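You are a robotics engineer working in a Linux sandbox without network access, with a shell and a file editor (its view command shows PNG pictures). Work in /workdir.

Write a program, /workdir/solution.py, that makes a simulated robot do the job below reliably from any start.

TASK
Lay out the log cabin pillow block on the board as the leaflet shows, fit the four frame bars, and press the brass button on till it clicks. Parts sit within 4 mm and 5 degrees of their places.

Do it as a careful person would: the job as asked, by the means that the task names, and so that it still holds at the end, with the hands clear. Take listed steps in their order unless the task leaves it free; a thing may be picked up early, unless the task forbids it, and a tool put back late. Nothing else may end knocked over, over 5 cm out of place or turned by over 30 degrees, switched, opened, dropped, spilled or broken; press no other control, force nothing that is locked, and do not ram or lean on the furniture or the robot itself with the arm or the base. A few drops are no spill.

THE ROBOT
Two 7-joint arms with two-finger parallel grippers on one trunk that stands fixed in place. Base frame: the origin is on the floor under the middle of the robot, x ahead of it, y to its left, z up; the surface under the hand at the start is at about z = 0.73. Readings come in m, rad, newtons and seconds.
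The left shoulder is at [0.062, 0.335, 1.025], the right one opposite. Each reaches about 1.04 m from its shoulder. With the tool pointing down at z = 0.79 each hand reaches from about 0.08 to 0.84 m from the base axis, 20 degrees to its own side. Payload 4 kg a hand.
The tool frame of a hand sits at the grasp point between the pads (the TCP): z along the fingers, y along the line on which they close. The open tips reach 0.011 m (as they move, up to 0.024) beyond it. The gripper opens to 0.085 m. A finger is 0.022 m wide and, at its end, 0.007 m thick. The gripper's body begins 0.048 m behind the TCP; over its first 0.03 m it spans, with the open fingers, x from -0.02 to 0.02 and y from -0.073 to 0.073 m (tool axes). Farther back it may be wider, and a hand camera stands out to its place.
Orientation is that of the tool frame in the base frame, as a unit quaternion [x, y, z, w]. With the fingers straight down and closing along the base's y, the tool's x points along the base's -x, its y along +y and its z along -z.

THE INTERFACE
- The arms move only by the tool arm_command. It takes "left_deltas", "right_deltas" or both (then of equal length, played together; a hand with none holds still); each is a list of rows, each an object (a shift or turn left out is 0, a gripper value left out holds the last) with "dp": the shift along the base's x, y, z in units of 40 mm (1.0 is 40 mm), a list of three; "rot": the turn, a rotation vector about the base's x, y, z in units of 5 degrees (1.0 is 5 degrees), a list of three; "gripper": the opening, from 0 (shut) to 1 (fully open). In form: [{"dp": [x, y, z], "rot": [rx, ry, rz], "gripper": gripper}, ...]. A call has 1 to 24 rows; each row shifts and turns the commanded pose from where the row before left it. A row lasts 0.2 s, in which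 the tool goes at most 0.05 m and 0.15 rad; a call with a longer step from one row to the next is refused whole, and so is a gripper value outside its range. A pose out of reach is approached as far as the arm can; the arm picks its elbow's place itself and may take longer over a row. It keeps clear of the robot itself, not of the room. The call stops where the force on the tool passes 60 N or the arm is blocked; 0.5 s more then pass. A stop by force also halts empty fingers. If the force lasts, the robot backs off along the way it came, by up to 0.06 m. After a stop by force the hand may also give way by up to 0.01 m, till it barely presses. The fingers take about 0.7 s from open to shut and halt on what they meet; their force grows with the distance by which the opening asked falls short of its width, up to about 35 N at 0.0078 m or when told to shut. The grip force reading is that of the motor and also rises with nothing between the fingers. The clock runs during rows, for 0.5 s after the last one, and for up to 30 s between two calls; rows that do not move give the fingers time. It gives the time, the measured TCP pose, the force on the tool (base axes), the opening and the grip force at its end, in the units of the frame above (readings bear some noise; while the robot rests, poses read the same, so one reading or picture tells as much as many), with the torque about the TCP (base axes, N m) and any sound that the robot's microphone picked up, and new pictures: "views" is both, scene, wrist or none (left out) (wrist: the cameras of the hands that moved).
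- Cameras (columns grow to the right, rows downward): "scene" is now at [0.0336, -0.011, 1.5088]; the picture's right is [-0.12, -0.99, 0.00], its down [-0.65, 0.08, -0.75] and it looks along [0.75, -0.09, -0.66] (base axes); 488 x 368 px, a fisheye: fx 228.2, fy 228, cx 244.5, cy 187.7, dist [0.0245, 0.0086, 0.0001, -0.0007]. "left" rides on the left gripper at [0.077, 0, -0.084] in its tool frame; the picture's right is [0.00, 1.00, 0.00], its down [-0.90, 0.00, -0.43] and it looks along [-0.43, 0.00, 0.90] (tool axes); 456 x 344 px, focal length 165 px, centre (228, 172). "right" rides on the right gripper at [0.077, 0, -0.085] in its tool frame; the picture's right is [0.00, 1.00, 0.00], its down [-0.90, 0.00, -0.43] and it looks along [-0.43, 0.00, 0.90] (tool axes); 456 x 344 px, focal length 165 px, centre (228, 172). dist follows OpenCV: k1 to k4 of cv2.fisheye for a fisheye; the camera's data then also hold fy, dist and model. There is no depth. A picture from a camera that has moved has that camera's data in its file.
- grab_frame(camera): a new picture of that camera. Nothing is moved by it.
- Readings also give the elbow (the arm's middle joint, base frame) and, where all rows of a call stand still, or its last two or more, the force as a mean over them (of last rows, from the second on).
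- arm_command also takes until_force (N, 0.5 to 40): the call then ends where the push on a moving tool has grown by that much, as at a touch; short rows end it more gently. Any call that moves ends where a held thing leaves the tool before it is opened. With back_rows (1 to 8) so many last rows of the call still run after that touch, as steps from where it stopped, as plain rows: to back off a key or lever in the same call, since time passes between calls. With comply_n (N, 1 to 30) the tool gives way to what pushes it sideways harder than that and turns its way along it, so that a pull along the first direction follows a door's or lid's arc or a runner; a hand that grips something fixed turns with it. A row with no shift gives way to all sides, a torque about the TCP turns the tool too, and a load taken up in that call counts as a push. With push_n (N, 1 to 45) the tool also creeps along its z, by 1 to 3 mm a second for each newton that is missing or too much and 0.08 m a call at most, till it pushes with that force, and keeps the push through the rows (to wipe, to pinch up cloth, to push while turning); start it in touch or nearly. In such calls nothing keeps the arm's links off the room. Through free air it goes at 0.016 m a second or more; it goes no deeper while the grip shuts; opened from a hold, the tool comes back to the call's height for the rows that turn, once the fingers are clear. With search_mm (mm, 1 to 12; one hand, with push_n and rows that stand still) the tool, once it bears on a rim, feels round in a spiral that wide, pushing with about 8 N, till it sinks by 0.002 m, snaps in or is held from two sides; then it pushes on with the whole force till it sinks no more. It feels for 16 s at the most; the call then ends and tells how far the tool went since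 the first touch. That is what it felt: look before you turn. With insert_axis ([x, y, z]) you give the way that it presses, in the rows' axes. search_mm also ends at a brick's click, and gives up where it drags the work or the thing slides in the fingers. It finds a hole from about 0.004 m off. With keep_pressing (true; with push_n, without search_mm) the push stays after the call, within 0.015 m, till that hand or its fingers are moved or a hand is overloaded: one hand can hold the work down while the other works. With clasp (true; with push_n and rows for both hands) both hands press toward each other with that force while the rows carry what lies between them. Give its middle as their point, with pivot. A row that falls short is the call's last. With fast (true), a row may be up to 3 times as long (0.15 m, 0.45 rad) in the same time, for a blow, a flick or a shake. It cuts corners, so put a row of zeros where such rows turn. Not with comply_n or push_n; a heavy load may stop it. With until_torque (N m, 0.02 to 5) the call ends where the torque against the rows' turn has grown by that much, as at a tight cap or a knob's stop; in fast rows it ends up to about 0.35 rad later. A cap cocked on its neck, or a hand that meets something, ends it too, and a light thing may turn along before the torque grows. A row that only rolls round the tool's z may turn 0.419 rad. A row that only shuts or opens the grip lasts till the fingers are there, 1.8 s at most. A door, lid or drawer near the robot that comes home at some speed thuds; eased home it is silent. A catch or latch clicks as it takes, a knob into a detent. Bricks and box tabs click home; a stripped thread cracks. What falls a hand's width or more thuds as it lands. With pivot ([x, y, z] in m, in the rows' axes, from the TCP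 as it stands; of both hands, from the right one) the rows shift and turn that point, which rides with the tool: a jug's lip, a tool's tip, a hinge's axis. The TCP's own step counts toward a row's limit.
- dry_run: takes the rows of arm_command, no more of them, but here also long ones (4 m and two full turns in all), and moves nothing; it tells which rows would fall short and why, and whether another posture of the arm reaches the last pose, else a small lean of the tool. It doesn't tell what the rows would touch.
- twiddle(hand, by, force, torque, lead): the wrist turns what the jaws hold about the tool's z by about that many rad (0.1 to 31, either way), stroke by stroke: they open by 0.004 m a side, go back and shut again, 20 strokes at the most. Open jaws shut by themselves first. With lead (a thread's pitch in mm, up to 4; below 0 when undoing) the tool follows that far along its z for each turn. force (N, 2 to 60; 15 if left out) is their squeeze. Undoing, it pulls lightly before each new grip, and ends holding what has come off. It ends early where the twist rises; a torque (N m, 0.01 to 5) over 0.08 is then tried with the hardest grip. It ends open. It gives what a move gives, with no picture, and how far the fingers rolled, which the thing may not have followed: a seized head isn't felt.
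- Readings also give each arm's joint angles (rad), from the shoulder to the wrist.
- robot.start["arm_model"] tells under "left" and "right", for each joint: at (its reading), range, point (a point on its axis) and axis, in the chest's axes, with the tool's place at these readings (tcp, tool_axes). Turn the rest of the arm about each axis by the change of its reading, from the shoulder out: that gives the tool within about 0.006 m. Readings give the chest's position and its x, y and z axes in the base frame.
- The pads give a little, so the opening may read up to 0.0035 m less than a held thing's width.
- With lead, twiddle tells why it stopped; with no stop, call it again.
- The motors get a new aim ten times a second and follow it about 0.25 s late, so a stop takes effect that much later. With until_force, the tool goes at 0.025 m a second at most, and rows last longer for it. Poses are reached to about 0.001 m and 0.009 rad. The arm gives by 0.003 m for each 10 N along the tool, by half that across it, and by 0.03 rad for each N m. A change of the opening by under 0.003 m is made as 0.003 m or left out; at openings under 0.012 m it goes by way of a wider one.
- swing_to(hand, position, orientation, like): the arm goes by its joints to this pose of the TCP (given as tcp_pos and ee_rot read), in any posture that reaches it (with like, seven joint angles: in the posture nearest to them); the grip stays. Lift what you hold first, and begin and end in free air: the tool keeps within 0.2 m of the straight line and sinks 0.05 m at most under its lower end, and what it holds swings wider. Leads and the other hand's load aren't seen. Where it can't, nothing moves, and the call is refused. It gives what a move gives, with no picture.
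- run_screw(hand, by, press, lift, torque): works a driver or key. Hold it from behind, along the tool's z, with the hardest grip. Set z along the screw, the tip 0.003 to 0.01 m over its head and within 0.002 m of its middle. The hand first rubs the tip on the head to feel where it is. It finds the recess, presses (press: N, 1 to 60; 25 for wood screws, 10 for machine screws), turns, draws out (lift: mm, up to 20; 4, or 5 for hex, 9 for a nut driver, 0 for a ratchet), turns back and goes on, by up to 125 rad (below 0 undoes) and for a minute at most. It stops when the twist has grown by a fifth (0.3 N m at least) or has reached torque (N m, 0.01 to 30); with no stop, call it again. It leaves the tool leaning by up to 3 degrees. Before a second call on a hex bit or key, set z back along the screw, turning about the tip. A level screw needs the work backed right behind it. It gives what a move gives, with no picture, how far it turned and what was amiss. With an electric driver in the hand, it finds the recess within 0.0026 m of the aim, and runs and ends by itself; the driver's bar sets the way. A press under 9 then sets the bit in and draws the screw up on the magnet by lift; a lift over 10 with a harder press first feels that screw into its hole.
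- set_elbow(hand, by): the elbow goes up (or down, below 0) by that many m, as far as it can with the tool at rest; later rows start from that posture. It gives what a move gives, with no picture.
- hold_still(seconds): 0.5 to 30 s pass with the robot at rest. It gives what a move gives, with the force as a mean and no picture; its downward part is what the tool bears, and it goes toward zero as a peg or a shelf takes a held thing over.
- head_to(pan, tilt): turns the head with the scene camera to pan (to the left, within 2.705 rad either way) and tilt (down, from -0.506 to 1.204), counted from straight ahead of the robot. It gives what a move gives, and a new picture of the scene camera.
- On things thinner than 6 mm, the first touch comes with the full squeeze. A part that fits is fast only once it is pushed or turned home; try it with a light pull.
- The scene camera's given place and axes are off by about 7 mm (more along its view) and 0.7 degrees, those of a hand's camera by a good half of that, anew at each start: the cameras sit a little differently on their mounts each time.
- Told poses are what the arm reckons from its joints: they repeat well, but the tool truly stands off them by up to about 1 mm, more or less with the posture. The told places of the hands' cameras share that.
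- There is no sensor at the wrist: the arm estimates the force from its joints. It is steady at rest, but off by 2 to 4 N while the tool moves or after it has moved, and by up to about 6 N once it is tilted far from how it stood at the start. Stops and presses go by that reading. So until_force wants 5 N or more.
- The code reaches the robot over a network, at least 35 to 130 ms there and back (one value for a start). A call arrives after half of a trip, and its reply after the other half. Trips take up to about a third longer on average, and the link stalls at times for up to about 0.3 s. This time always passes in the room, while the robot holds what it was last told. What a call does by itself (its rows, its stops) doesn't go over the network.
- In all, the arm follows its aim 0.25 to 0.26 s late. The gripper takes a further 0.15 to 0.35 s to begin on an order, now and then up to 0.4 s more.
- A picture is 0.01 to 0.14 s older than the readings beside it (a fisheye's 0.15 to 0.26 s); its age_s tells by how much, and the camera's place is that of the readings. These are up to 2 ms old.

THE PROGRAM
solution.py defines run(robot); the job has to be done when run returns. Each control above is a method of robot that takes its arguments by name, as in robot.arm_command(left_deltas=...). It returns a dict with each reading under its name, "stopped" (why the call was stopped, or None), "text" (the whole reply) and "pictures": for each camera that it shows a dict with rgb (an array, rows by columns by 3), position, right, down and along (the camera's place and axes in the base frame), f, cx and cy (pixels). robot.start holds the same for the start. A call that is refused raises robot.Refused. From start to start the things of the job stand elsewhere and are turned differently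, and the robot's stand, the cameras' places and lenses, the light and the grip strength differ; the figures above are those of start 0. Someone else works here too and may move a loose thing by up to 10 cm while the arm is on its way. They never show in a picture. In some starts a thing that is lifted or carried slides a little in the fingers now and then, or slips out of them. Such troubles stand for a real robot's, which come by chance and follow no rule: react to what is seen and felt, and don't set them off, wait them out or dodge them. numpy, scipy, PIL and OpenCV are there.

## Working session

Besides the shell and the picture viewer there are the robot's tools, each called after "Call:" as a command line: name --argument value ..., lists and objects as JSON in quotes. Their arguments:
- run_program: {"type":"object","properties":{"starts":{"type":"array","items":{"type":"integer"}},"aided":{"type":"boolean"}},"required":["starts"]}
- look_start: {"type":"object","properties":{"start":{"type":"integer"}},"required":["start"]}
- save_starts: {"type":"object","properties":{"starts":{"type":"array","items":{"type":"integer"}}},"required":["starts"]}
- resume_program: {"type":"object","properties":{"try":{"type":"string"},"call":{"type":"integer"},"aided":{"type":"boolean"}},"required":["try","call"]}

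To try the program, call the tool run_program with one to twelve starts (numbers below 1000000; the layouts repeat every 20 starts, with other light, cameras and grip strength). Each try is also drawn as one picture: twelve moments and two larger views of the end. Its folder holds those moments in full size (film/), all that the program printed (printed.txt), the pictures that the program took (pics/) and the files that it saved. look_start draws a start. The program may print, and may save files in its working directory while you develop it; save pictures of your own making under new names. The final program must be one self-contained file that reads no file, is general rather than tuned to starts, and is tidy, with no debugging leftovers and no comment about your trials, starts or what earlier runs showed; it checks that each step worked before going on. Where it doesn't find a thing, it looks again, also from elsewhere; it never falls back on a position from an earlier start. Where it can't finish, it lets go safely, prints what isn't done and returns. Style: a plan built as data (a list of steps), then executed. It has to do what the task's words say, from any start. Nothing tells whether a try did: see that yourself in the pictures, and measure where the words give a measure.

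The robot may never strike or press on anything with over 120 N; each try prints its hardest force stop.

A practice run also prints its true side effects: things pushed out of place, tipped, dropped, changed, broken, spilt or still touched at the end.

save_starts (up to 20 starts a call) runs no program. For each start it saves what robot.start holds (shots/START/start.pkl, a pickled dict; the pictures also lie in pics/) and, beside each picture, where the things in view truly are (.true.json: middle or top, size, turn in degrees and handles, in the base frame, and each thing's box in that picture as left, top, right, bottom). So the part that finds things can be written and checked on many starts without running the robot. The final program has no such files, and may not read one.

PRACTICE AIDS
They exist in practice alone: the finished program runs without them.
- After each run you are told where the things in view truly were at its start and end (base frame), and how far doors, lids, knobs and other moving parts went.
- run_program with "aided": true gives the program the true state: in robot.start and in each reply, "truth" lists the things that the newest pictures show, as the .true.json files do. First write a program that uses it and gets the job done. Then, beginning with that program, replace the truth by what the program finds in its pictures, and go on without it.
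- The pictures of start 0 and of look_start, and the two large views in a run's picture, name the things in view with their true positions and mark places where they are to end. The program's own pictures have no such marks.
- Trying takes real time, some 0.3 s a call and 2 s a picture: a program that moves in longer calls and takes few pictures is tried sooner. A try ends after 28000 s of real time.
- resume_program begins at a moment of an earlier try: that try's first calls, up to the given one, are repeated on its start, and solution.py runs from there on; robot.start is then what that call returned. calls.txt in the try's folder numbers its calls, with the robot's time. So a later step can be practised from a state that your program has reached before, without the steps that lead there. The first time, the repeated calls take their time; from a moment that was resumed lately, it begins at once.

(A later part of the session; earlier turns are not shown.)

View /workdir/dev/mont_a.png

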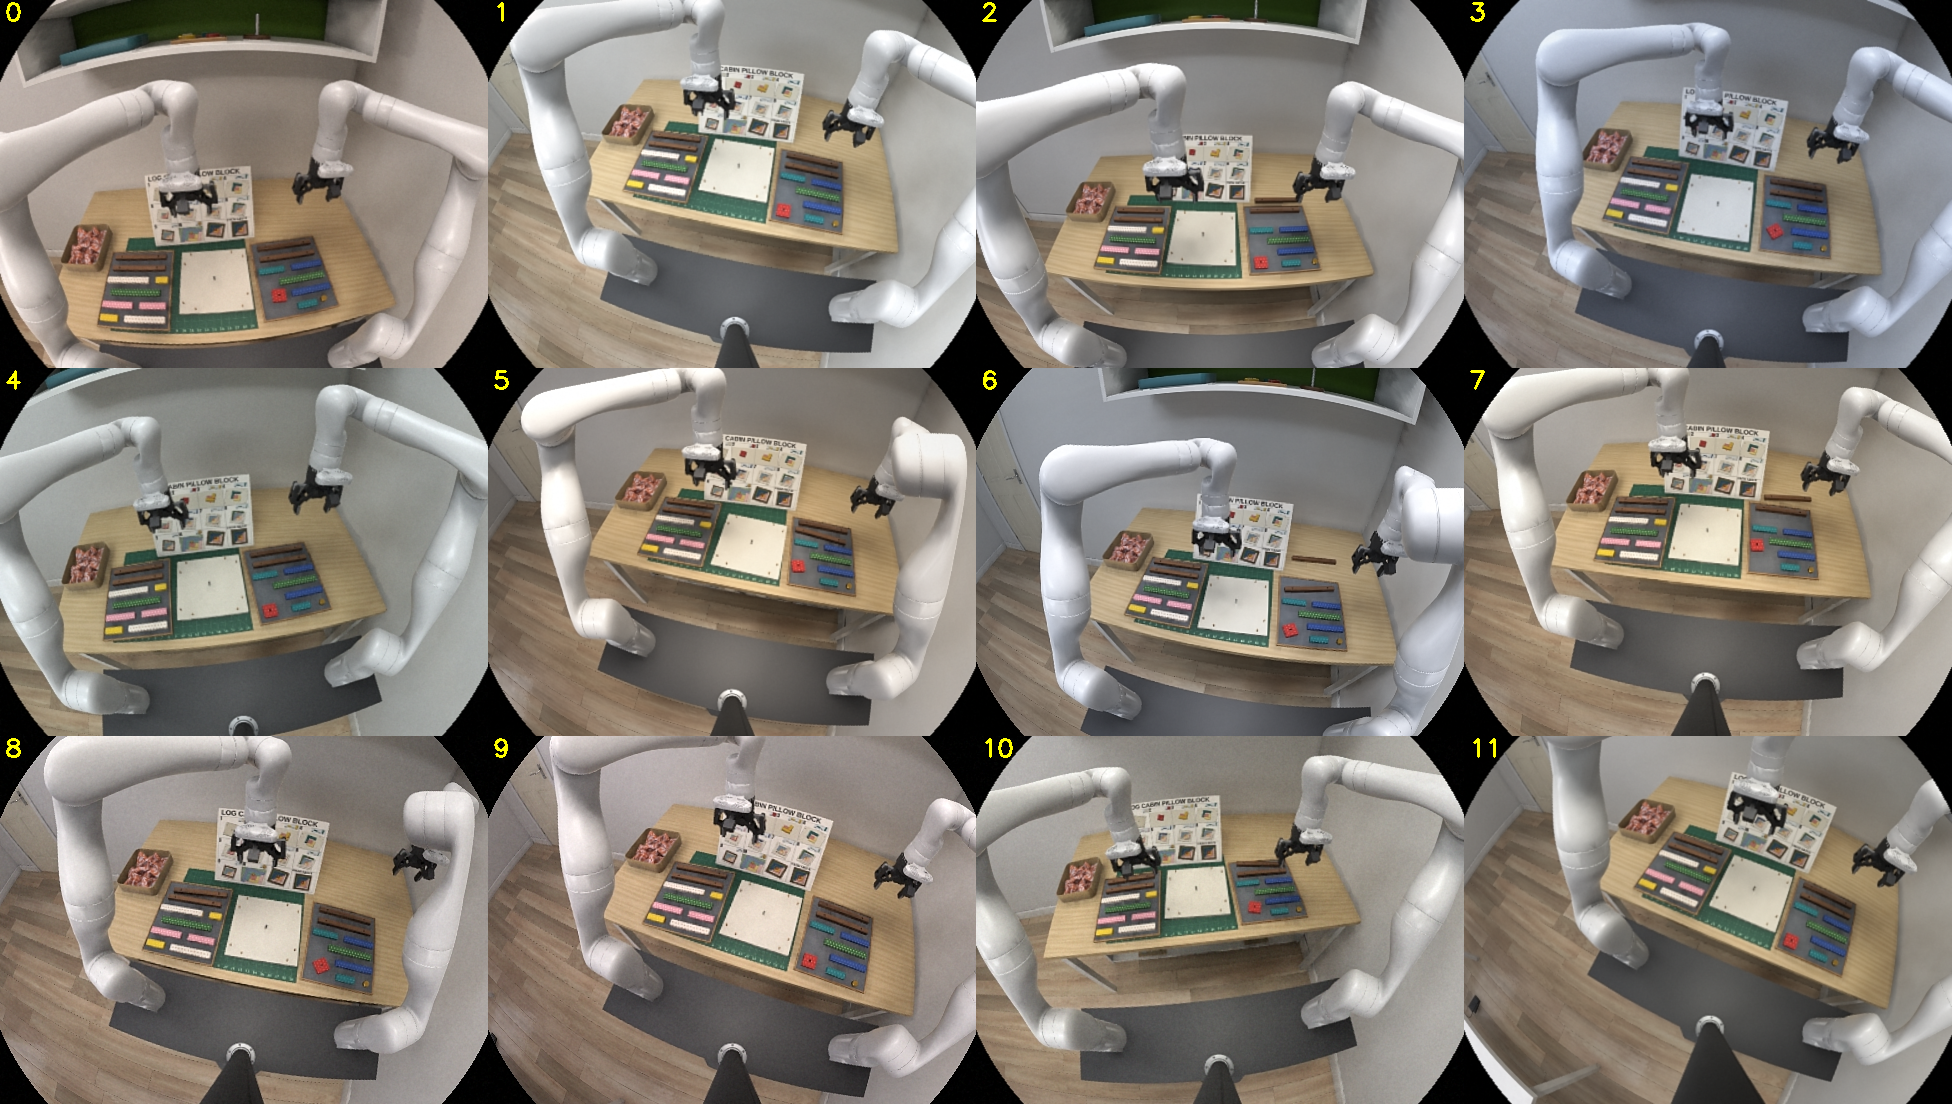

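View /workdir/dev/mont_b.png

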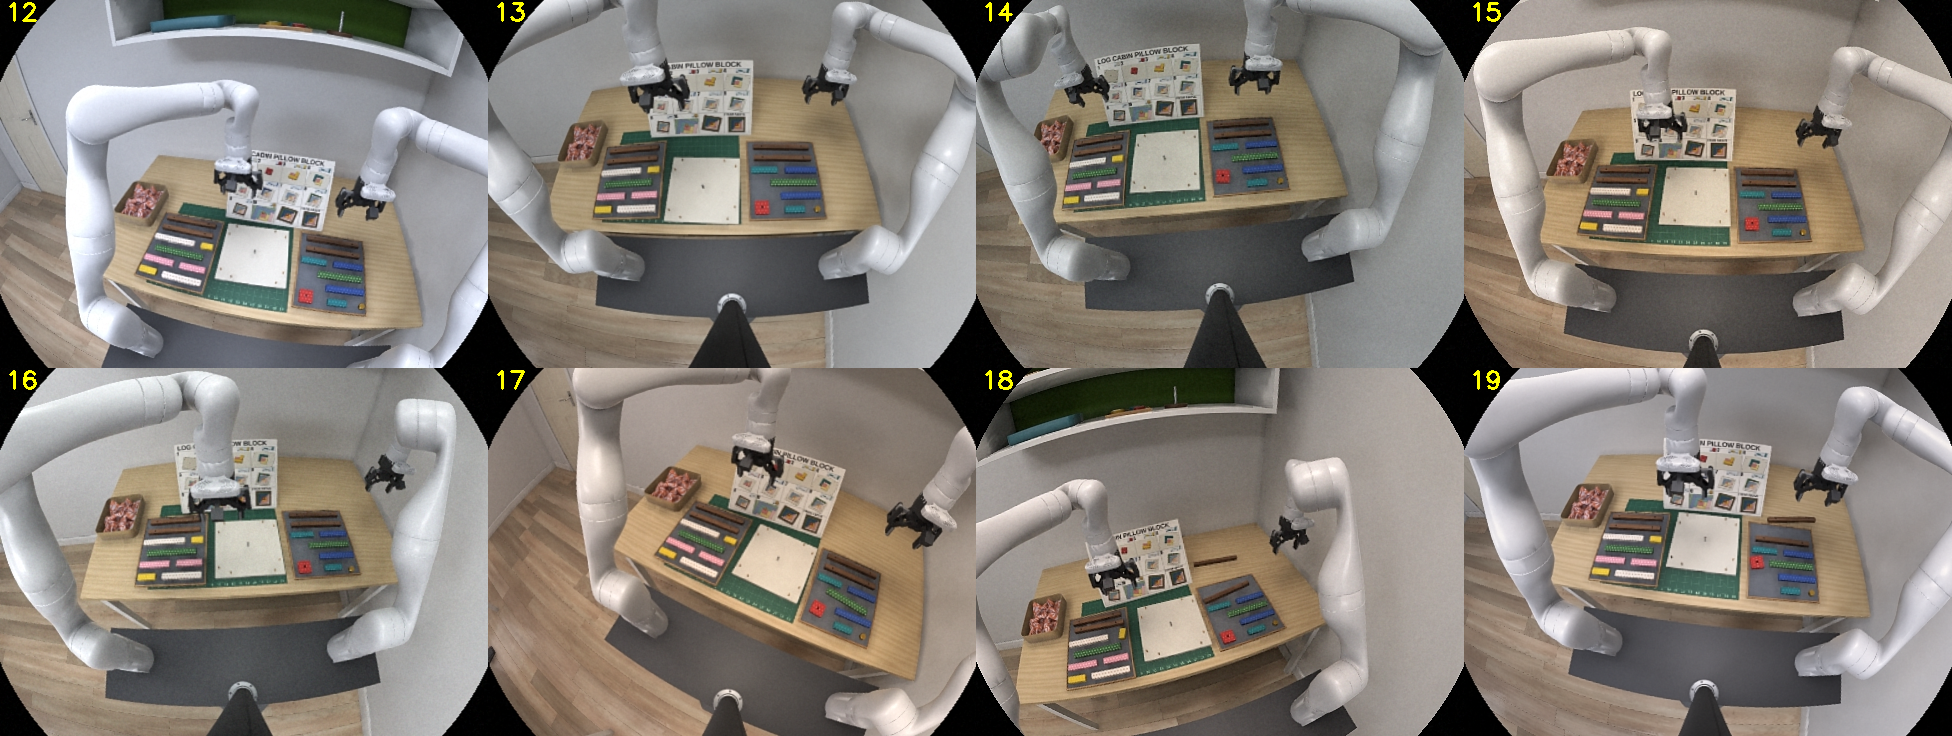

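```bash
cd /workdir; python3 - <<'E'
import json,glob,pickle
for i in range(20):
    things=json.load(open(f'/workdir/shots/{i}/pics/000_scene.true.json'))['things']
    b=things[0]['centre']
    print(i,len(things),' '.join('%d:(%d,%d,%d,%d)'%(t['size'][0]*1000,t['centre'][0]*1000,t['centre'][1]*1000,t['foot_top_z'][0]*1000,t['yaw']) for t in things if 'strip' in t['name']))
E
```

```text
0 16 48:(416,247,737,-90) 74:(260,438,737,-90) 74:(270,-265,737,-89) 100:(424,-166,737,-89) 100:(312,274,737,-90) 126:(312,413,737,-90) 126:(427,-305,737,-89) 152:(323,-294,737,-89) 152:(260,300,737,-90) 178:(416,387,737,-90) 178:(374,-273,737,-89) 204:(364,350,737,-90)
1 16 48:(522,297,737,-89) 74:(364,486,737,-89) 74:(358,-204,737,-92) 100:(517,-113,737,-92) 100:(417,323,737,-89) 126:(416,462,737,-89) 126:(512,-252,737,-92) 152:(409,-236,737,-92) 152:(365,348,737,-89) 178:(520,437,737,-89) 178:(461,-217,737,-92) 204:(469,399,737,-89)
2 16 48:(566,247,737,-90) 74:(410,438,737,-90) 74:(410,-270,737,-90) 100:(566,-174,737,-90) 100:(462,274,737,-90) 126:(462,413,737,-90) 126:(566,-313,737,-90) 152:(462,-300,737,-90) 152:(410,300,737,-90) 178:(566,387,737,-90) 178:(514,-280,737,-90) 204:(514,350,737,-90)
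3 16 48:(466,247,737,-90) 74:(310,438,737,-90) 74:(310,-270,737,-90) 100:(466,-174,737,-90) 100:(362,274,737,-90) 126:(362,413,737,-90) 126:(466,-313,737,-90) 152:(362,-300,737,-90) 152:(310,300,737,-90) 178:(466,387,737,-90) 178:(414,-280,737,-90) 204:(414,350,737,-90)
4 16 48:(472,243,737,-87) 74:(307,426,737,-87) 74:(318,-268,737,-87) 100:(470,-165,737,-87) 100:(367,265,737,-87) 126:(360,403,737,-87) 126:(476,-304,737,-87) 152:(371,-295,737,-87) 152:(314,288,737,-87) 178:(466,382,737,-87) 178:(422,-273,737,-87) 204:(415,343,737,-87)
5 16 48:(570,245,737,-90) 74:(413,435,737,-90) 74:(410,-270,737,-90) 100:(566,-174,737,-90) 100:(466,272,737,-90) 126:(465,411,737,-90) 126:(566,-313,737,-90) 152:(462,-300,737,-90) 152:(414,297,737,-90) 178:(569,385,737,-90) 178:(514,-280,737,-90) 204:(518,348,737,-90)
6 16 48:(575,246,737,-89) 74:(417,435,737,-89) 74:(410,-270,737,-90) 100:(566,-174,737,-90) 100:(471,272,737,-89) 126:(469,411,737,-89) 126:(566,-313,737,-90) 152:(462,-300,737,-90) 152:(419,297,737,-89) 178:(574,386,737,-89) 178:(514,-280,737,-90) 204:(522,348,737,-89)
7 16 48:(513,244,737,-89) 74:(355,433,737,-89) 74:(372,-263,737,-90) 100:(528,-168,737,-90) 100:(409,270,737,-89) 126:(407,409,737,-89) 126:(527,-307,737,-90) 152:(423,-294,737,-90) 152:(357,295,737,-89) 178:(512,384,737,-89) 178:(476,-274,737,-90) 204:(460,346,737,-89)
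8 16 48:(406,194,737,-90) 74:(249,385,737,-90) 74:(253,-308,737,-94) 100:(415,-224,737,-94) 100:(302,221,737,-90) 126:(301,360,737,-90) 126:(405,-362,737,-94) 152:(302,-342,737,-94) 152:(250,247,737,-90) 178:(405,334,737,-90) 178:(356,-326,737,-94) 204:(353,297,737,-90)
9 16 48:(465,245,737,-87) 74:(299,427,737,-87) 74:(305,-254,737,-94) 100:(466,-176,737,-93) 100:(360,266,737,-87) 126:(352,405,737,-87) 126:(460,-315,737,-93) 152:(356,-297,737,-93) 152:(306,289,737,-87) 178:(457,384,737,-87) 178:(409,-280,737,-93) 204:(407,345,737,-87)
10 16 48:(616,197,737,-90) 74:(460,388,737,-90) 74:(465,-307,737,-90) 100:(620,-209,737,-90) 100:(512,224,737,-90) 126:(512,363,737,-90) 126:(621,-348,737,-90) 152:(517,-336,737,-90) 152:(460,250,737,-90) 178:(616,337,737,-90) 178:(569,-316,737,-90) 204:(564,300,737,-90)
11 16 48:(469,236,737,-91) 74:(316,430,737,-91) 74:(312,-256,737,-91) 100:(469,-163,737,-91) 100:(365,265,737,-91) 126:(368,404,737,-91) 126:(467,-302,737,-91) 152:(363,-287,737,-91) 152:(314,292,737,-91) 178:(471,376,737,-91) 178:(415,-268,737,-91) 204:(428,314,737,88)
12 16 48:(466,247,737,-90) 74:(310,438,737,-90) 74:(314,-258,737,-93) 100:(475,-170,737,-93) 100:(362,274,737,-90) 126:(362,413,737,-90) 126:(467,-309,737,-93) 152:(364,-290,737,-93) 152:(310,300,737,-90) 178:(466,387,737,-90) 178:(417,-273,737,-93) 204:(414,350,737,-90)
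13 16 48:(423,294,737,-87) 74:(259,477,737,-87) 74:(260,-220,737,-90) 100:(416,-124,737,-90) 100:(318,316,737,-87) 126:(312,455,737,-87) 126:(416,-263,737,-90) 152:(312,-250,737,-90) 152:(265,339,737,-87) 178:(417,433,737,-87) 178:(364,-230,737,-90) 204:(366,394,737,-87)
14 16 48:(466,347,737,-90) 74:(310,538,737,-90) 74:(310,-170,737,-90) 100:(466,-74,737,-90) 100:(362,374,737,-90) 126:(362,513,737,-90) 126:(466,-213,737,-90) 152:(362,-200,737,-90) 152:(310,400,737,-90) 178:(466,487,737,-90) 178:(414,-180,737,-90) 204:(414,450,737,-90)
15 16 48:(466,247,737,-90) 74:(310,438,737,-90) 74:(310,-270,737,-90) 100:(466,-174,737,-90) 100:(362,274,737,-90) 126:(362,413,737,-90) 126:(466,-313,737,-90) 152:(362,-300,737,-90) 152:(310,300,737,-90) 178:(466,387,737,-90) 178:(414,-280,737,-90) 204:(414,350,737,-90)
16 16 48:(516,147,737,-90) 74:(360,338,737,-90) 74:(360,-370,737,-90) 100:(516,-274,737,-90) 100:(412,174,737,-90) 126:(412,313,737,-90) 126:(516,-413,737,-90) 152:(412,-400,737,-90) 152:(360,200,737,-90) 178:(516,287,737,-90) 178:(464,-380,737,-90) 204:(464,250,737,-90)
17 16 48:(466,247,737,-90) 74:(310,438,737,-90) 74:(315,-258,737,-90) 100:(471,-163,737,-90) 100:(362,274,737,-90) 126:(362,413,737,-90) 126:(471,-302,737,-90) 152:(367,-288,737,-90) 152:(310,300,737,-90) 178:(466,387,737,-90) 178:(418,-248,737,82) 204:(414,350,737,-90)
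18 16 48:(554,186,737,-10) 74:(396,386,737,-90) 74:(410,-320,737,-90) 100:(566,-224,737,-90) 100:(449,222,737,-90) 126:(448,361,737,-90) 126:(566,-363,737,-90) 152:(462,-350,737,-90) 152:(397,248,737,-90) 178:(552,336,737,-90) 178:(514,-330,737,-90) 204:(500,299,737,-90)
19 16 48:(467,249,737,-88) 74:(303,434,737,-88) 74:(310,-270,737,-90) 100:(466,-174,737,-90) 100:(362,272,737,-88) 126:(356,411,737,-88) 126:(466,-313,737,-90) 152:(362,-300,737,-90) 152:(309,296,737,-88) 178:(461,389,737,-88) 178:(414,-280,737,-90) 204:(411,350,737,-88)
```

```bash
cd /workdir; cat > solution.py <<'E'
import numpy as np, pickle
from scipy.spatial.transform import Rotation as Rot

def down(yaw, pitch=0.0):
    # tool x along -x at yaw 0
    R0=np.diag([-1.,1.,-1.])
    return Rot.from_euler('z',yaw,degrees=True).as_matrix()@Rot.from_euler('y',pitch,degrees=True).as_matrix()@R0

def run(robot):
    st=robot.start
    shots=[]
    def go(hand,p,R,views='wrist',grip=None):
        nonlocal st
        p0=np.array(st[hand+'_tcp_pos']);R0=Rot.from_quat(st[hand+'_ee_rot'])
        dp=np.array(p)-p0; rv=(Rot.from_matrix(R)*R0.inv()).as_rotvec()
        n=int(max(1,np.ceil(np.linalg.norm(dp)/0.04),np.ceil(np.linalg.norm(rv)/0.14)))
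        row={'dp':list(dp/n/0.04),'rot':list(np.degrees(rv)/n/5)}
        if grip is not None: row['gripper']=grip
        st=robot.arm_command(**{hand+'_deltas':[row]*n+[{}]*2},views=views)
        print(st['text'])
        shots.append({k:v for k,v in st.items()})
    print(st.get('truth'))
    go('right',[0.45,-0.35,1.0],down(0))
    # leaflet
    go('left',[0.50,0.05,1.0],down(0,-30),views='both')
    go('left',[0.55,0.05,0.93],down(0,-45))
    go('left',[0.56,0.13,0.90],down(0,-45))
    go('left',[0.56,-0.03,0.90],down(0,-45))
    go('left',[0.56,-0.03,0.84],down(0,-45))
    go('left',[0.56,0.05,0.84],down(0,-45))
    go('left',[0.56,0.13,0.84],down(0,-45))
    go('left',[0.45,0.05,0.86],down(0,0))
    go('left',[0.41,0.05,0.80],down(0,0))
    go('left',[0.41,0.05,0.95],down(0,25))
    pickle.dump(shots,open('shots.pkl','wb'))
E
```

```text
(no output)
```

```bash
cd /workdir; python3 - <<'E'
s=open('solution.py').read()
a=s.index("    # leaflet"); b=s.index("    pickle.dump")
s=s[:a]+'''    go('left',[0.50,0.08,1.0],down(0,-45),views='both')
    go('left',[0.58,0.08,1.02],down(0,-60))
    go('left',[0.59,0.19,1.0],down(0,-60))
    go('left',[0.59,-0.02,1.0],down(0,-60))
    go('left',[0.58,-0.02,0.92],down(0,-50))
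    go('left',[0.58,0.08,0.92],down(0,-50))
    go('left',[0.58,0.19,0.92],down(0,-50))
    go('left',[0.565,0.19,0.83],down(0,-40))
    go('left',[0.565,0.08,0.83],down(0,-40))
    go('left',[0.565,-0.04,0.83],down(0,-40))
    go('left',[0.45,0.05,0.86],down(0,0))
    go('left',[0.43,0.05,0.80],down(0,0))
    go('left',[0.45,0.05,0.90],down(0,25))
    go('left',[0.45,0.30,1.0],down(0,0),views='both')
'''+s[b:]
open('solution.py','w').write(s)
E
```

```text
(no output)
```

Call:
run_program --starts '[0]' --aided true

```text
start 0: the program ran to its end; ended at 27 s after 15 calls; force stops 0; side effects: none; picture: runs/003_start0/film.png
truly, at the start (base frame, m): patchwork board middle [0.412, 0.049, 0.748], turned -90.0 degrees; middle patch middle [0.319, -0.172, 0.745], turned -3.0 degrees; short calico strip middle [0.416, 0.247, 0.745], turned -90.0 degrees; long calico strip middle [0.26, 0.438, 0.745], turned -90.0 degrees; short calico strip middle [0.27, -0.265, 0.745], turned -89.0 degrees; long calico strip middle [0.424, -0.166, 0.745], turned -89.0 degrees; short calico strip middle [0.312, 0.274, 0.745], turned -90.0 degrees; long calico strip middle [0.312, 0.413, 0.745], turned -90.0 degrees; short calico strip middle [0.427, -0.305, 0.745], turned -89.0 degrees; long calico strip middle [0.323, -0.294, 0.745], turned -89.0 degrees; short calico strip middle [0.26, 0.3, 0.745], turned -90.0 degrees; long calico strip middle [0.416, 0.387, 0.745], turned -90.0 degrees; short calico strip middle [0.374, -0.273, 0.745], turned -89.0 degrees; long calico strip middle [0.364, 0.35, 0.745], turned -90.0 degrees; frame bar middle [0.468, 0.35, 0.746], turned -90.0 degrees; frame bar middle [0.478, -0.241, 0.746], turned -89.0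 degrees
truly, at the end (base frame, m): patchwork board middle [0.412, 0.049, 0.748], turned -90.0 degrees; middle patch middle [0.319, -0.172, 0.745], turned -3.0 degrees; short calico strip middle [0.416, 0.247, 0.745], turned -90.0 degrees; long calico strip middle [0.26, 0.438, 0.745], turned -90.0 degrees; short calico strip middle [0.27, -0.265, 0.745], turned -89.0 degrees; long calico strip middle [0.424, -0.166, 0.745], turned -89.0 degrees; short calico strip middle [0.312, 0.274, 0.745], turned -90.0 degrees; long calico strip middle [0.312, 0.413, 0.745], turned -90.0 degrees; short calico strip middle [0.427, -0.305, 0.745], turned -89.0 degrees; long calico strip middle [0.323, -0.294, 0.745], turned -89.0 degrees; short calico strip middle [0.26, 0.3, 0.745], turned -90.0 degrees; long calico strip middle [0.416, 0.387, 0.745], turned -90.0 degrees; short calico strip middle [0.374, -0.273, 0.745], turned -89.0 degrees; long calico strip middle [0.364, 0.35, 0.745], turned -90.0 degrees; frame bar middle [0.468, 0.35, 0.746], turned -90.0 degrees; frame bar middle [0.478, -0.241, 0.746], turned -89.0 degrees
t_moment: [-0.03, 0.31, 0.03]
left_grip_width: 0.0851
left_grip_force: 0.1
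left_joint angles: [0.241, 0.787, -0.637, 1.763, 0.623, 0.801, 1.955]
left_elbow: [0.3479, 0.2658, 1.3252]
right_tcp_pos: [0.4497, -0.3495, 0.9998]
right_ee_rot: [0.001, 1.0, 0.0, 0.001]
right_ft_force: [-2.9, 1.6, 0.6]
right_mean force: [-2.88, 1.54, 0.57]
right_moment: [0.02, -0.5, -0.24]
right_grip_width: 0.0851
right_grip_force: 0.0
right_joint angles: [-0.92, 0.62, -1.401, 1.707, 0.625, 1.36, 2.546]
right_elbow: [0.1969, -0.5271, 1.3709]
left joints allow a turn about the tool's z of: [1.571, -6.283]
chest position: [-0.0001, -0.0002, 1.0248]
chest axes: [[1.0, 0.0, 0.0], [0.0, 1.0, 0.0], [0.0, 0.0, 1.0]]
head pan, tilt: [-0.122, 0.721]
clock: 24.9
left_tcp_pos: [0.45, 0.0501, 0.9001]
left_ee_rot: [0.0, 0.976, 0.001, -0.217]
left_ft_force: [-0.4, 0.2, -2.7]
left_mean force: [0.16, 0.49, -1.84]
left_moment: [-0.14, 0.24, 0.01]
left_grip_width: 0.0851
left_grip_force: 0.1
left_joint angles: [0.143, 0.955, -0.794, 1.168, 0.319, 1.552, 2.295]
left_elbow: [0.399, 0.2889, 1.2711]
right_tcp_pos: [0.4497, -0.3496, 0.9998]
right_ee_rot: [0.001, 1.0, 0.0, 0.001]
right_ft_force: [-2.7, 1.6, 0.4]
right_mean force: [-2.67, 1.44, 0.47]
right_moment: [-0.01, -0.45, -0.2]
right_grip_width: 0.0851
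right_grip_force: 0.0
right_joint angles: [-0.92, 0.62, -1.401, 1.707, 0.625, 1.36, 2.546]
right_elbow: [0.1958, -0.5269, 1.371]
left joints allow a turn about the tool's z of: [1.222, -6.109]
chest position: [-0.0001, -0.0002, 1.0248]
chest axes: [[1.0, 0.0, 0.0], [0.0, 1.0, 0.0], [0.0, 0.0, 1.0]]
head pan, tilt: [-0.122, 0.721]
clock: 27.3
left_tcp_pos: [0.4502, 0.3002, 1.0004]
left_ee_rot: [0.002, 1.0, 0.0, -0.003]
left_ft_force: [1.0, -1.3, -2.0]
left_mean force: [0.82, -1.18, -1.54]
left_moment: [0.11, 0.28, 0.01]
left_grip_width: 0.0851
left_grip_force: 0.1
left_joint angles: [-0.611, 0.396, -0.949, 1.7, 0.337, 1.229, 2.726]
left_elbow: [0.1841, 0.4272, 1.4149]
right_tcp_pos: [0.4496, -0.3496, 0.9998]
right_ee_rot: [0.001, 1.0, 0.0, 0.001]
right_ft_force: [-3.2, 1.8, 0.4]
right_mean force: [-3.17, 1.82, 0.38]
right_moment: [-0.02, -0.56, -0.07]
right_grip_width: 0.0851
right_grip_force: 0.0
right_joint angles: [-0.92, 0.62, -1.401, 1.707, 0.625, 1.36, 2.546]
right_elbow: [0.1958, -0.5269, 1.371]
left joints allow a turn about the tool's z of: [1.222, -6.283]
chest position: [-0.0001, -0.0002, 1.0248]
chest axes: [[1.0, 0.0, 0.0], [0.0, 1.0, 0.0], [0.0, 0.0, 1.0]]
head pan, tilt: [-0.122, 0.721]
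```

```bash
cd /workdir; ls -R runs/003_start0; cat runs/003_start0/calls.txt | cut -c1-200; head -c 1500 runs/003_start0/printed.txt; python3 - <<'E'
import pickle,cv2,numpy as np
sh=pickle.load(open('runs/003_start0/shots.pkl','rb'))
print(sh[1].keys())
ims=[s['pictures']['left']['rgb'][::-1,::-1,::-1] for s in sh[1:]]
ims+= [np.zeros_like(ims[0])]*2
cv2.imwrite('dev/t.png',np.vstack([np.hstack(ims[k:k+4]) for k in range(0,16,4)]))
E
```

```text
runs/003_start0:
calls.txt
film
film.png
pics
printed.txt
shots.pkl
solution.py

runs/003_start0/film:
00_0s.png
01_4s.png
02_4s.png
03_10s.png
04_10s.png
05_16s.png
06_16s.png
07_22s.png
08_22s.png
09_27s.png
10_27s.png
11_27s.png

runs/003_start0/pics:
000_left.json
000_left.png
000_right.json
000_right.png
000_scene.json
000_scene.png
001_right.json
001_right.png
002_left.json
002_left.png
002_scene.json
002_scene.png
003_left.json
003_left.png
004_left.json
004_left.png
005_left.json
005_left.png
007_left.json
007_left.png
008_left.json
008_left.png
009_left.json
009_left.png
010_left.json
010_left.png
012_left.json
012_left.png
013_left.json
013_left.png
014_left.json
014_left.png
016_left.json
016_left.png
017_left.json
017_left.png
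018_left.json
018_left.png
018_scene.json
018_scene.png
1 1.6 s arm_command
2 4.1 s arm_command
3 5.8 s arm_command
4 7.5 s arm_command
5 9.7 s arm_command
6 11.1 s arm_command
7 12.7 s arm_command
8 14.3 s arm_command
9 16.0 s arm_command
10 17.6 s arm_command
11 19.5 s arm_command
12 21.7 s arm_command
13 23.1 s arm_command
14 24.9 s arm_command
15 27.3 s arm_command
[{'name': 'patchwork board', 'centre': [0.412, 0.049, 0.748], 'size': [0.256, 0.256, 0.036], 'yaw': -90.0, 'tilt': 0, 'foot_top_z': [0.73, 0.765]}, {'name': 'middle patch', 'centre': [0.319, -0.172, 0.745], 'size': [0.048, 0.048, 0.016], 'yaw': -3.0, 'tilt': 0, 'foot_top_z': [0.737, 0.753]}, {'name': 'short calico strip', 'centre': [0.416, 0.247, 0.745], 'size': [0.048, 0.026, 0.016], 'yaw': -90.0, 'tilt': 0, 'foot_top_z': [0.737, 0.753]}, {'name': 'long calico strip', 'centre': [0.26, 0.438, 0.745], 'size': [0.074, 0.026, 0.016], 'yaw': -90.0, 'tilt': 0, 'foot_top_z': [0.737, 0.753]}, {'name': 'short calico strip', 'centre': [0.27, -0.265, 0.745], 'size': [0.074, 0.026, 0.016], 'yaw': -89.0, 'tilt': 0, 'foot_top_z': [0.737, 0.753]}, {'name': 'long calico strip', 'centre': [0.424, -0.166, 0.745], 'size': [0.1, 0.026, 0.016], 'yaw': -89.0, 'tilt': 0, 'foot_top_z': [0.737, 0.753]}, {'name': 'short calico strip', 'centre': [0.312, 0.274, 0.745], 'size': [0.1, 0.026, 0.016], 'yaw': -90.0, 'tilt': 0, 'foot_top_z': [0.737, 0.753]}, {'name': 'long calico strip', 'centre': [0.312, 0.413, 0.745], 'size': [0.126, 0.026, 0.016], 'yaw': -90.0, 'tilt': 0, 'foot_top_z': [0.737, 0.753]}, {'name': 'short calico strip', 'centre': [0.427, -0.305, 0.745], 'size': [0.126, 0.026, 0.016], 'yaw': -89.0, 'tilt': 0, 'foot_top_z': [0.737, 0.753]}, {'name': 'long calico strip', 'centre': [0.323, -0.294, 0.745], 'size': [0.152, 0.026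, 0.016], 'yaw': -89.0, 'tilt': 0, 'foot_top_z': [0.737, 0.753]}, {'namdict_keys(['stopped', 'text', 'clock', 'left_tcp_pos', 'left_ee_rot', 'left_ft_force', 'left_mean force', 'left_moment', 'left_grip_width', 'left_grip_force', 'left_joint angles', 'left_elbow', 'right_tcp_pos', 'right_ee_rot', 'right_ft_force', 'right_mean force', 'right_moment', 'right_grip_width', 'right_grip_force', 'right_joint angles', 'right_elbow', "left joints allow a turn about the tool's z of", 'chest position', 'chest axes', 'head pan, tilt', 'truth', 'pictures'])
```

View /workdir/dev/t.png

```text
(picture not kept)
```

```bash
cd /workdir; python3 - <<'E'
import pickle,cv2,numpy as np
sh=pickle.load(open('runs/003_start0/shots.pkl','rb'))
ims=[s['pictures']['left']['rgb'][::-1,::-1,::-1] for s in sh[1:]]
def up(im,x0,y0,x1,y1,k):
    c=im[y0:y1,x0:x1].astype(np.float32)
    c=np.clip(c*255/np.percentile(c,99),0,255).astype(np.uint8)
    return cv2.resize(c,None,fx=k,fy=k,interpolation=cv2.INTER_LANCZOS4)
cv2.imwrite('dev/t.png',up(ims[9],0,110,310,215,5))
cv2.imwrite('dev/t2.png',up(ims[1],30,150,420,344,4))
E
```

```text
(no output)
```

View /workdir/dev/t.png

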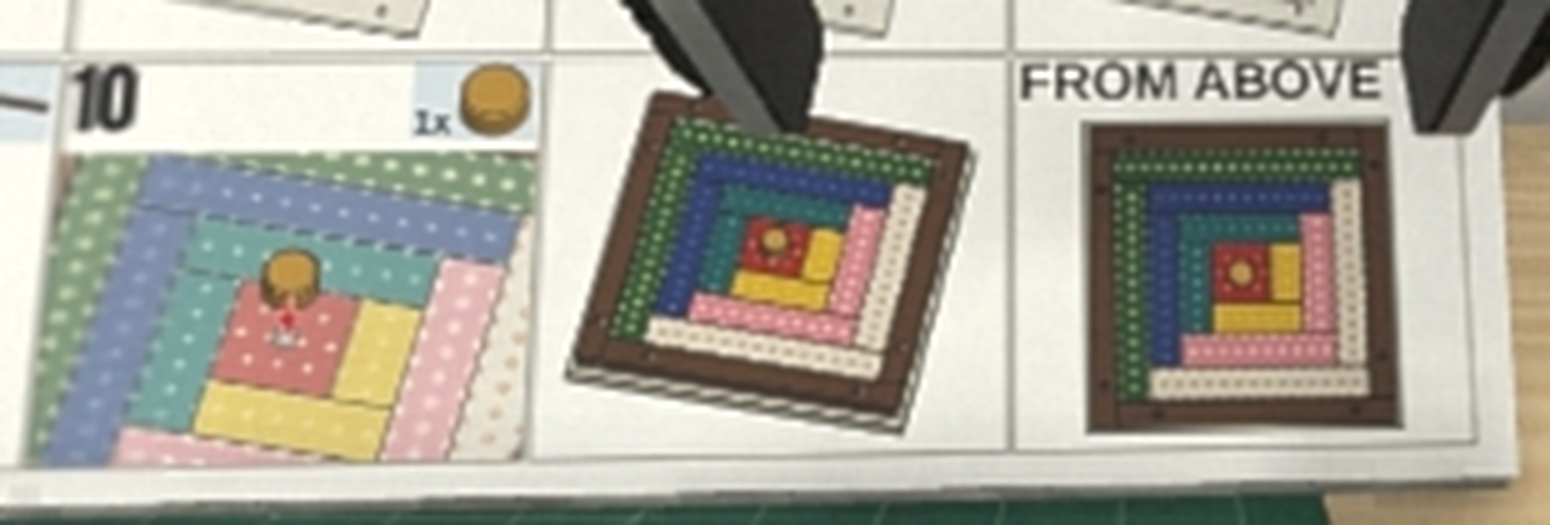

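View /workdir/dev/t2.png

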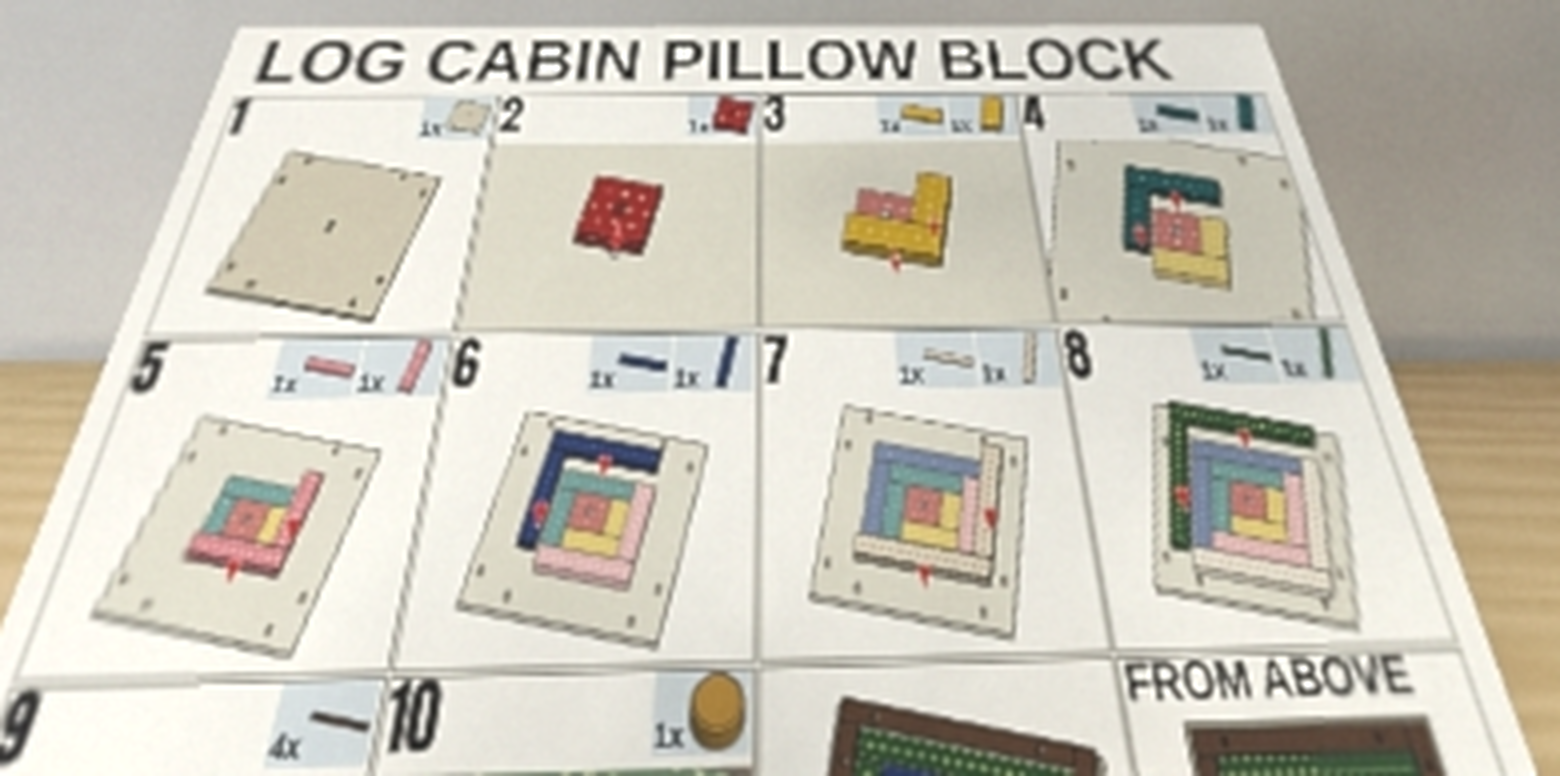

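```bash
cd /workdir; cat > dev/lib.py <<'E'
import pickle,cv2,numpy as np,json
def proj(p,P):
    d=np.asarray(P,float)-p['position']
    z=d@p['along']
    return np.stack([p['cx']+p['f']*(d@p['right'])/z,p['cy']+p['f']*(d@p['down'])/z],-1)
def ortho(p,x0,x1,y0,y1,z,res):
    xs=np.arange(x1,x0,-res);ys=np.arange(y1,y0,-res)
    X,Y=np.meshgrid(xs,ys,indexing='ij')
    uv=proj(p,np.stack([X,Y,np.full_like(X,z)],-1)).astype(np.float32)-0.5
    return cv2.remap(p['rgb'],uv[...,0],uv[...,1],cv2.INTER_CUBIC)
def save(name,rgb): cv2.imwrite('/workdir/dev/'+name+'.png',np.ascontiguousarray(rgb[:,:,::-1]))
def grid(ims,n):
    h=max(i.shape[0] for i in ims);w=max(i.shape[1] for i in ims)
    ims=[np.pad(i,((0,h-i.shape[0]),(0,w-i.shape[1]),(0,0))) for i in ims]
    while len(ims)%n: ims.append(np.zeros_like(ims[0]))
    return np.vstack([np.hstack(ims[k:k+n]) for k in range(0,len(ims),n)])
E
cd dev; python3 - <<'E'
from lib import *
ims=[]
for i in range(20):
    s=pickle.load(open(f'../shots/{i}/start.pkl','rb'))
    b=json.load(open(f'../shots/{i}/pics/000_scene.true.json'))['things'][0]['centre']
    p=s['pictures']['left']
    print(i,[ (s['pictures'][c]['f'],s['pictures'][c]['cx'],s['pictures'][c]['cy'],s['pictures'][c]['rgb'].shape) for c in ('left','right')], 'dist' in p)
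    im=ortho(p,b[0]-0.15,b[0]+0.36,b[1]-0.22,b[1]+0.22,0.742,0.0012)
    cv2.putText(im,str(i),(5,20),0,0.8,(255,0,0),2)
    ims.append(im)
save('t',grid(ims,5))
E
```

```text
0 [(164.9, 228.0, 172.0, (344, 456, 3)), (164.9, 228.0, 172.0, (344, 456, 3))] False
1 [(164.9, 228.0, 172.0, (344, 456, 3)), (164.9, 228.0, 172.0, (344, 456, 3))] False
2 [(164.9, 228.0, 172.0, (344, 456, 3)), (164.9, 228.0, 172.0, (344, 456, 3))] False
3 [(164.9, 228.0, 172.0, (344, 456, 3)), (164.9, 228.0, 172.0, (344, 456, 3))] False
4 [(164.9, 228.0, 172.0, (344, 456, 3)), (164.9, 228.0, 172.0, (344, 456, 3))] False
5 [(164.9, 228.0, 172.0, (344, 456, 3)), (164.9, 228.0, 172.0, (344, 456, 3))] False
6 [(164.9, 228.0, 172.0, (344, 456, 3)), (164.9, 228.0, 172.0, (344, 456, 3))] False
7 [(164.9, 228.0, 172.0, (344, 456, 3)), (164.9, 228.0, 172.0, (344, 456, 3))] False
8 [(164.9, 228.0, 172.0, (344, 456, 3)), (164.9, 228.0, 172.0, (344, 456, 3))] False
9 [(164.9, 228.0, 172.0, (344, 456, 3)), (164.9, 228.0, 172.0, (344, 456, 3))] False
10 [(164.9, 228.0, 172.0, (344, 456, 3)), (164.9, 228.0, 172.0, (344, 456, 3))] False
11 [(164.9, 228.0, 172.0, (344, 456, 3)), (164.9, 228.0, 172.0, (344, 456, 3))] False
12 [(164.9, 228.0, 172.0, (344, 456, 3)), (164.9, 228.0, 172.0, (344, 456, 3))] False
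13 [(164.9, 228.0, 172.0, (344, 456, 3)), (164.9, 228.0, 172.0, (344, 456, 3))] False
14 [(164.9, 228.0, 172.0, (344, 456, 3)), (164.9, 228.0, 172.0, (344, 456, 3))] False
15 [(164.9, 228.0, 172.0, (344, 456, 3)), (164.9, 228.0, 172.0, (344, 456, 3))] False
16 [(164.9, 228.0, 172.0, (344, 456, 3)), (164.9, 228.0, 172.0, (344, 456, 3))] False
17 [(164.9, 228.0, 172.0, (344, 456, 3)), (164.9, 228.0, 172.0, (344, 456, 3))] False
18 [(164.9, 228.0, 172.0, (344, 456, 3)), (164.9, 228.0, 172.0, (344, 456, 3))] False
19 [(164.9, 228.0, 172.0, (344, 456, 3)), (164.9, 228.0, 172.0, (344, 456, 3))] False
```

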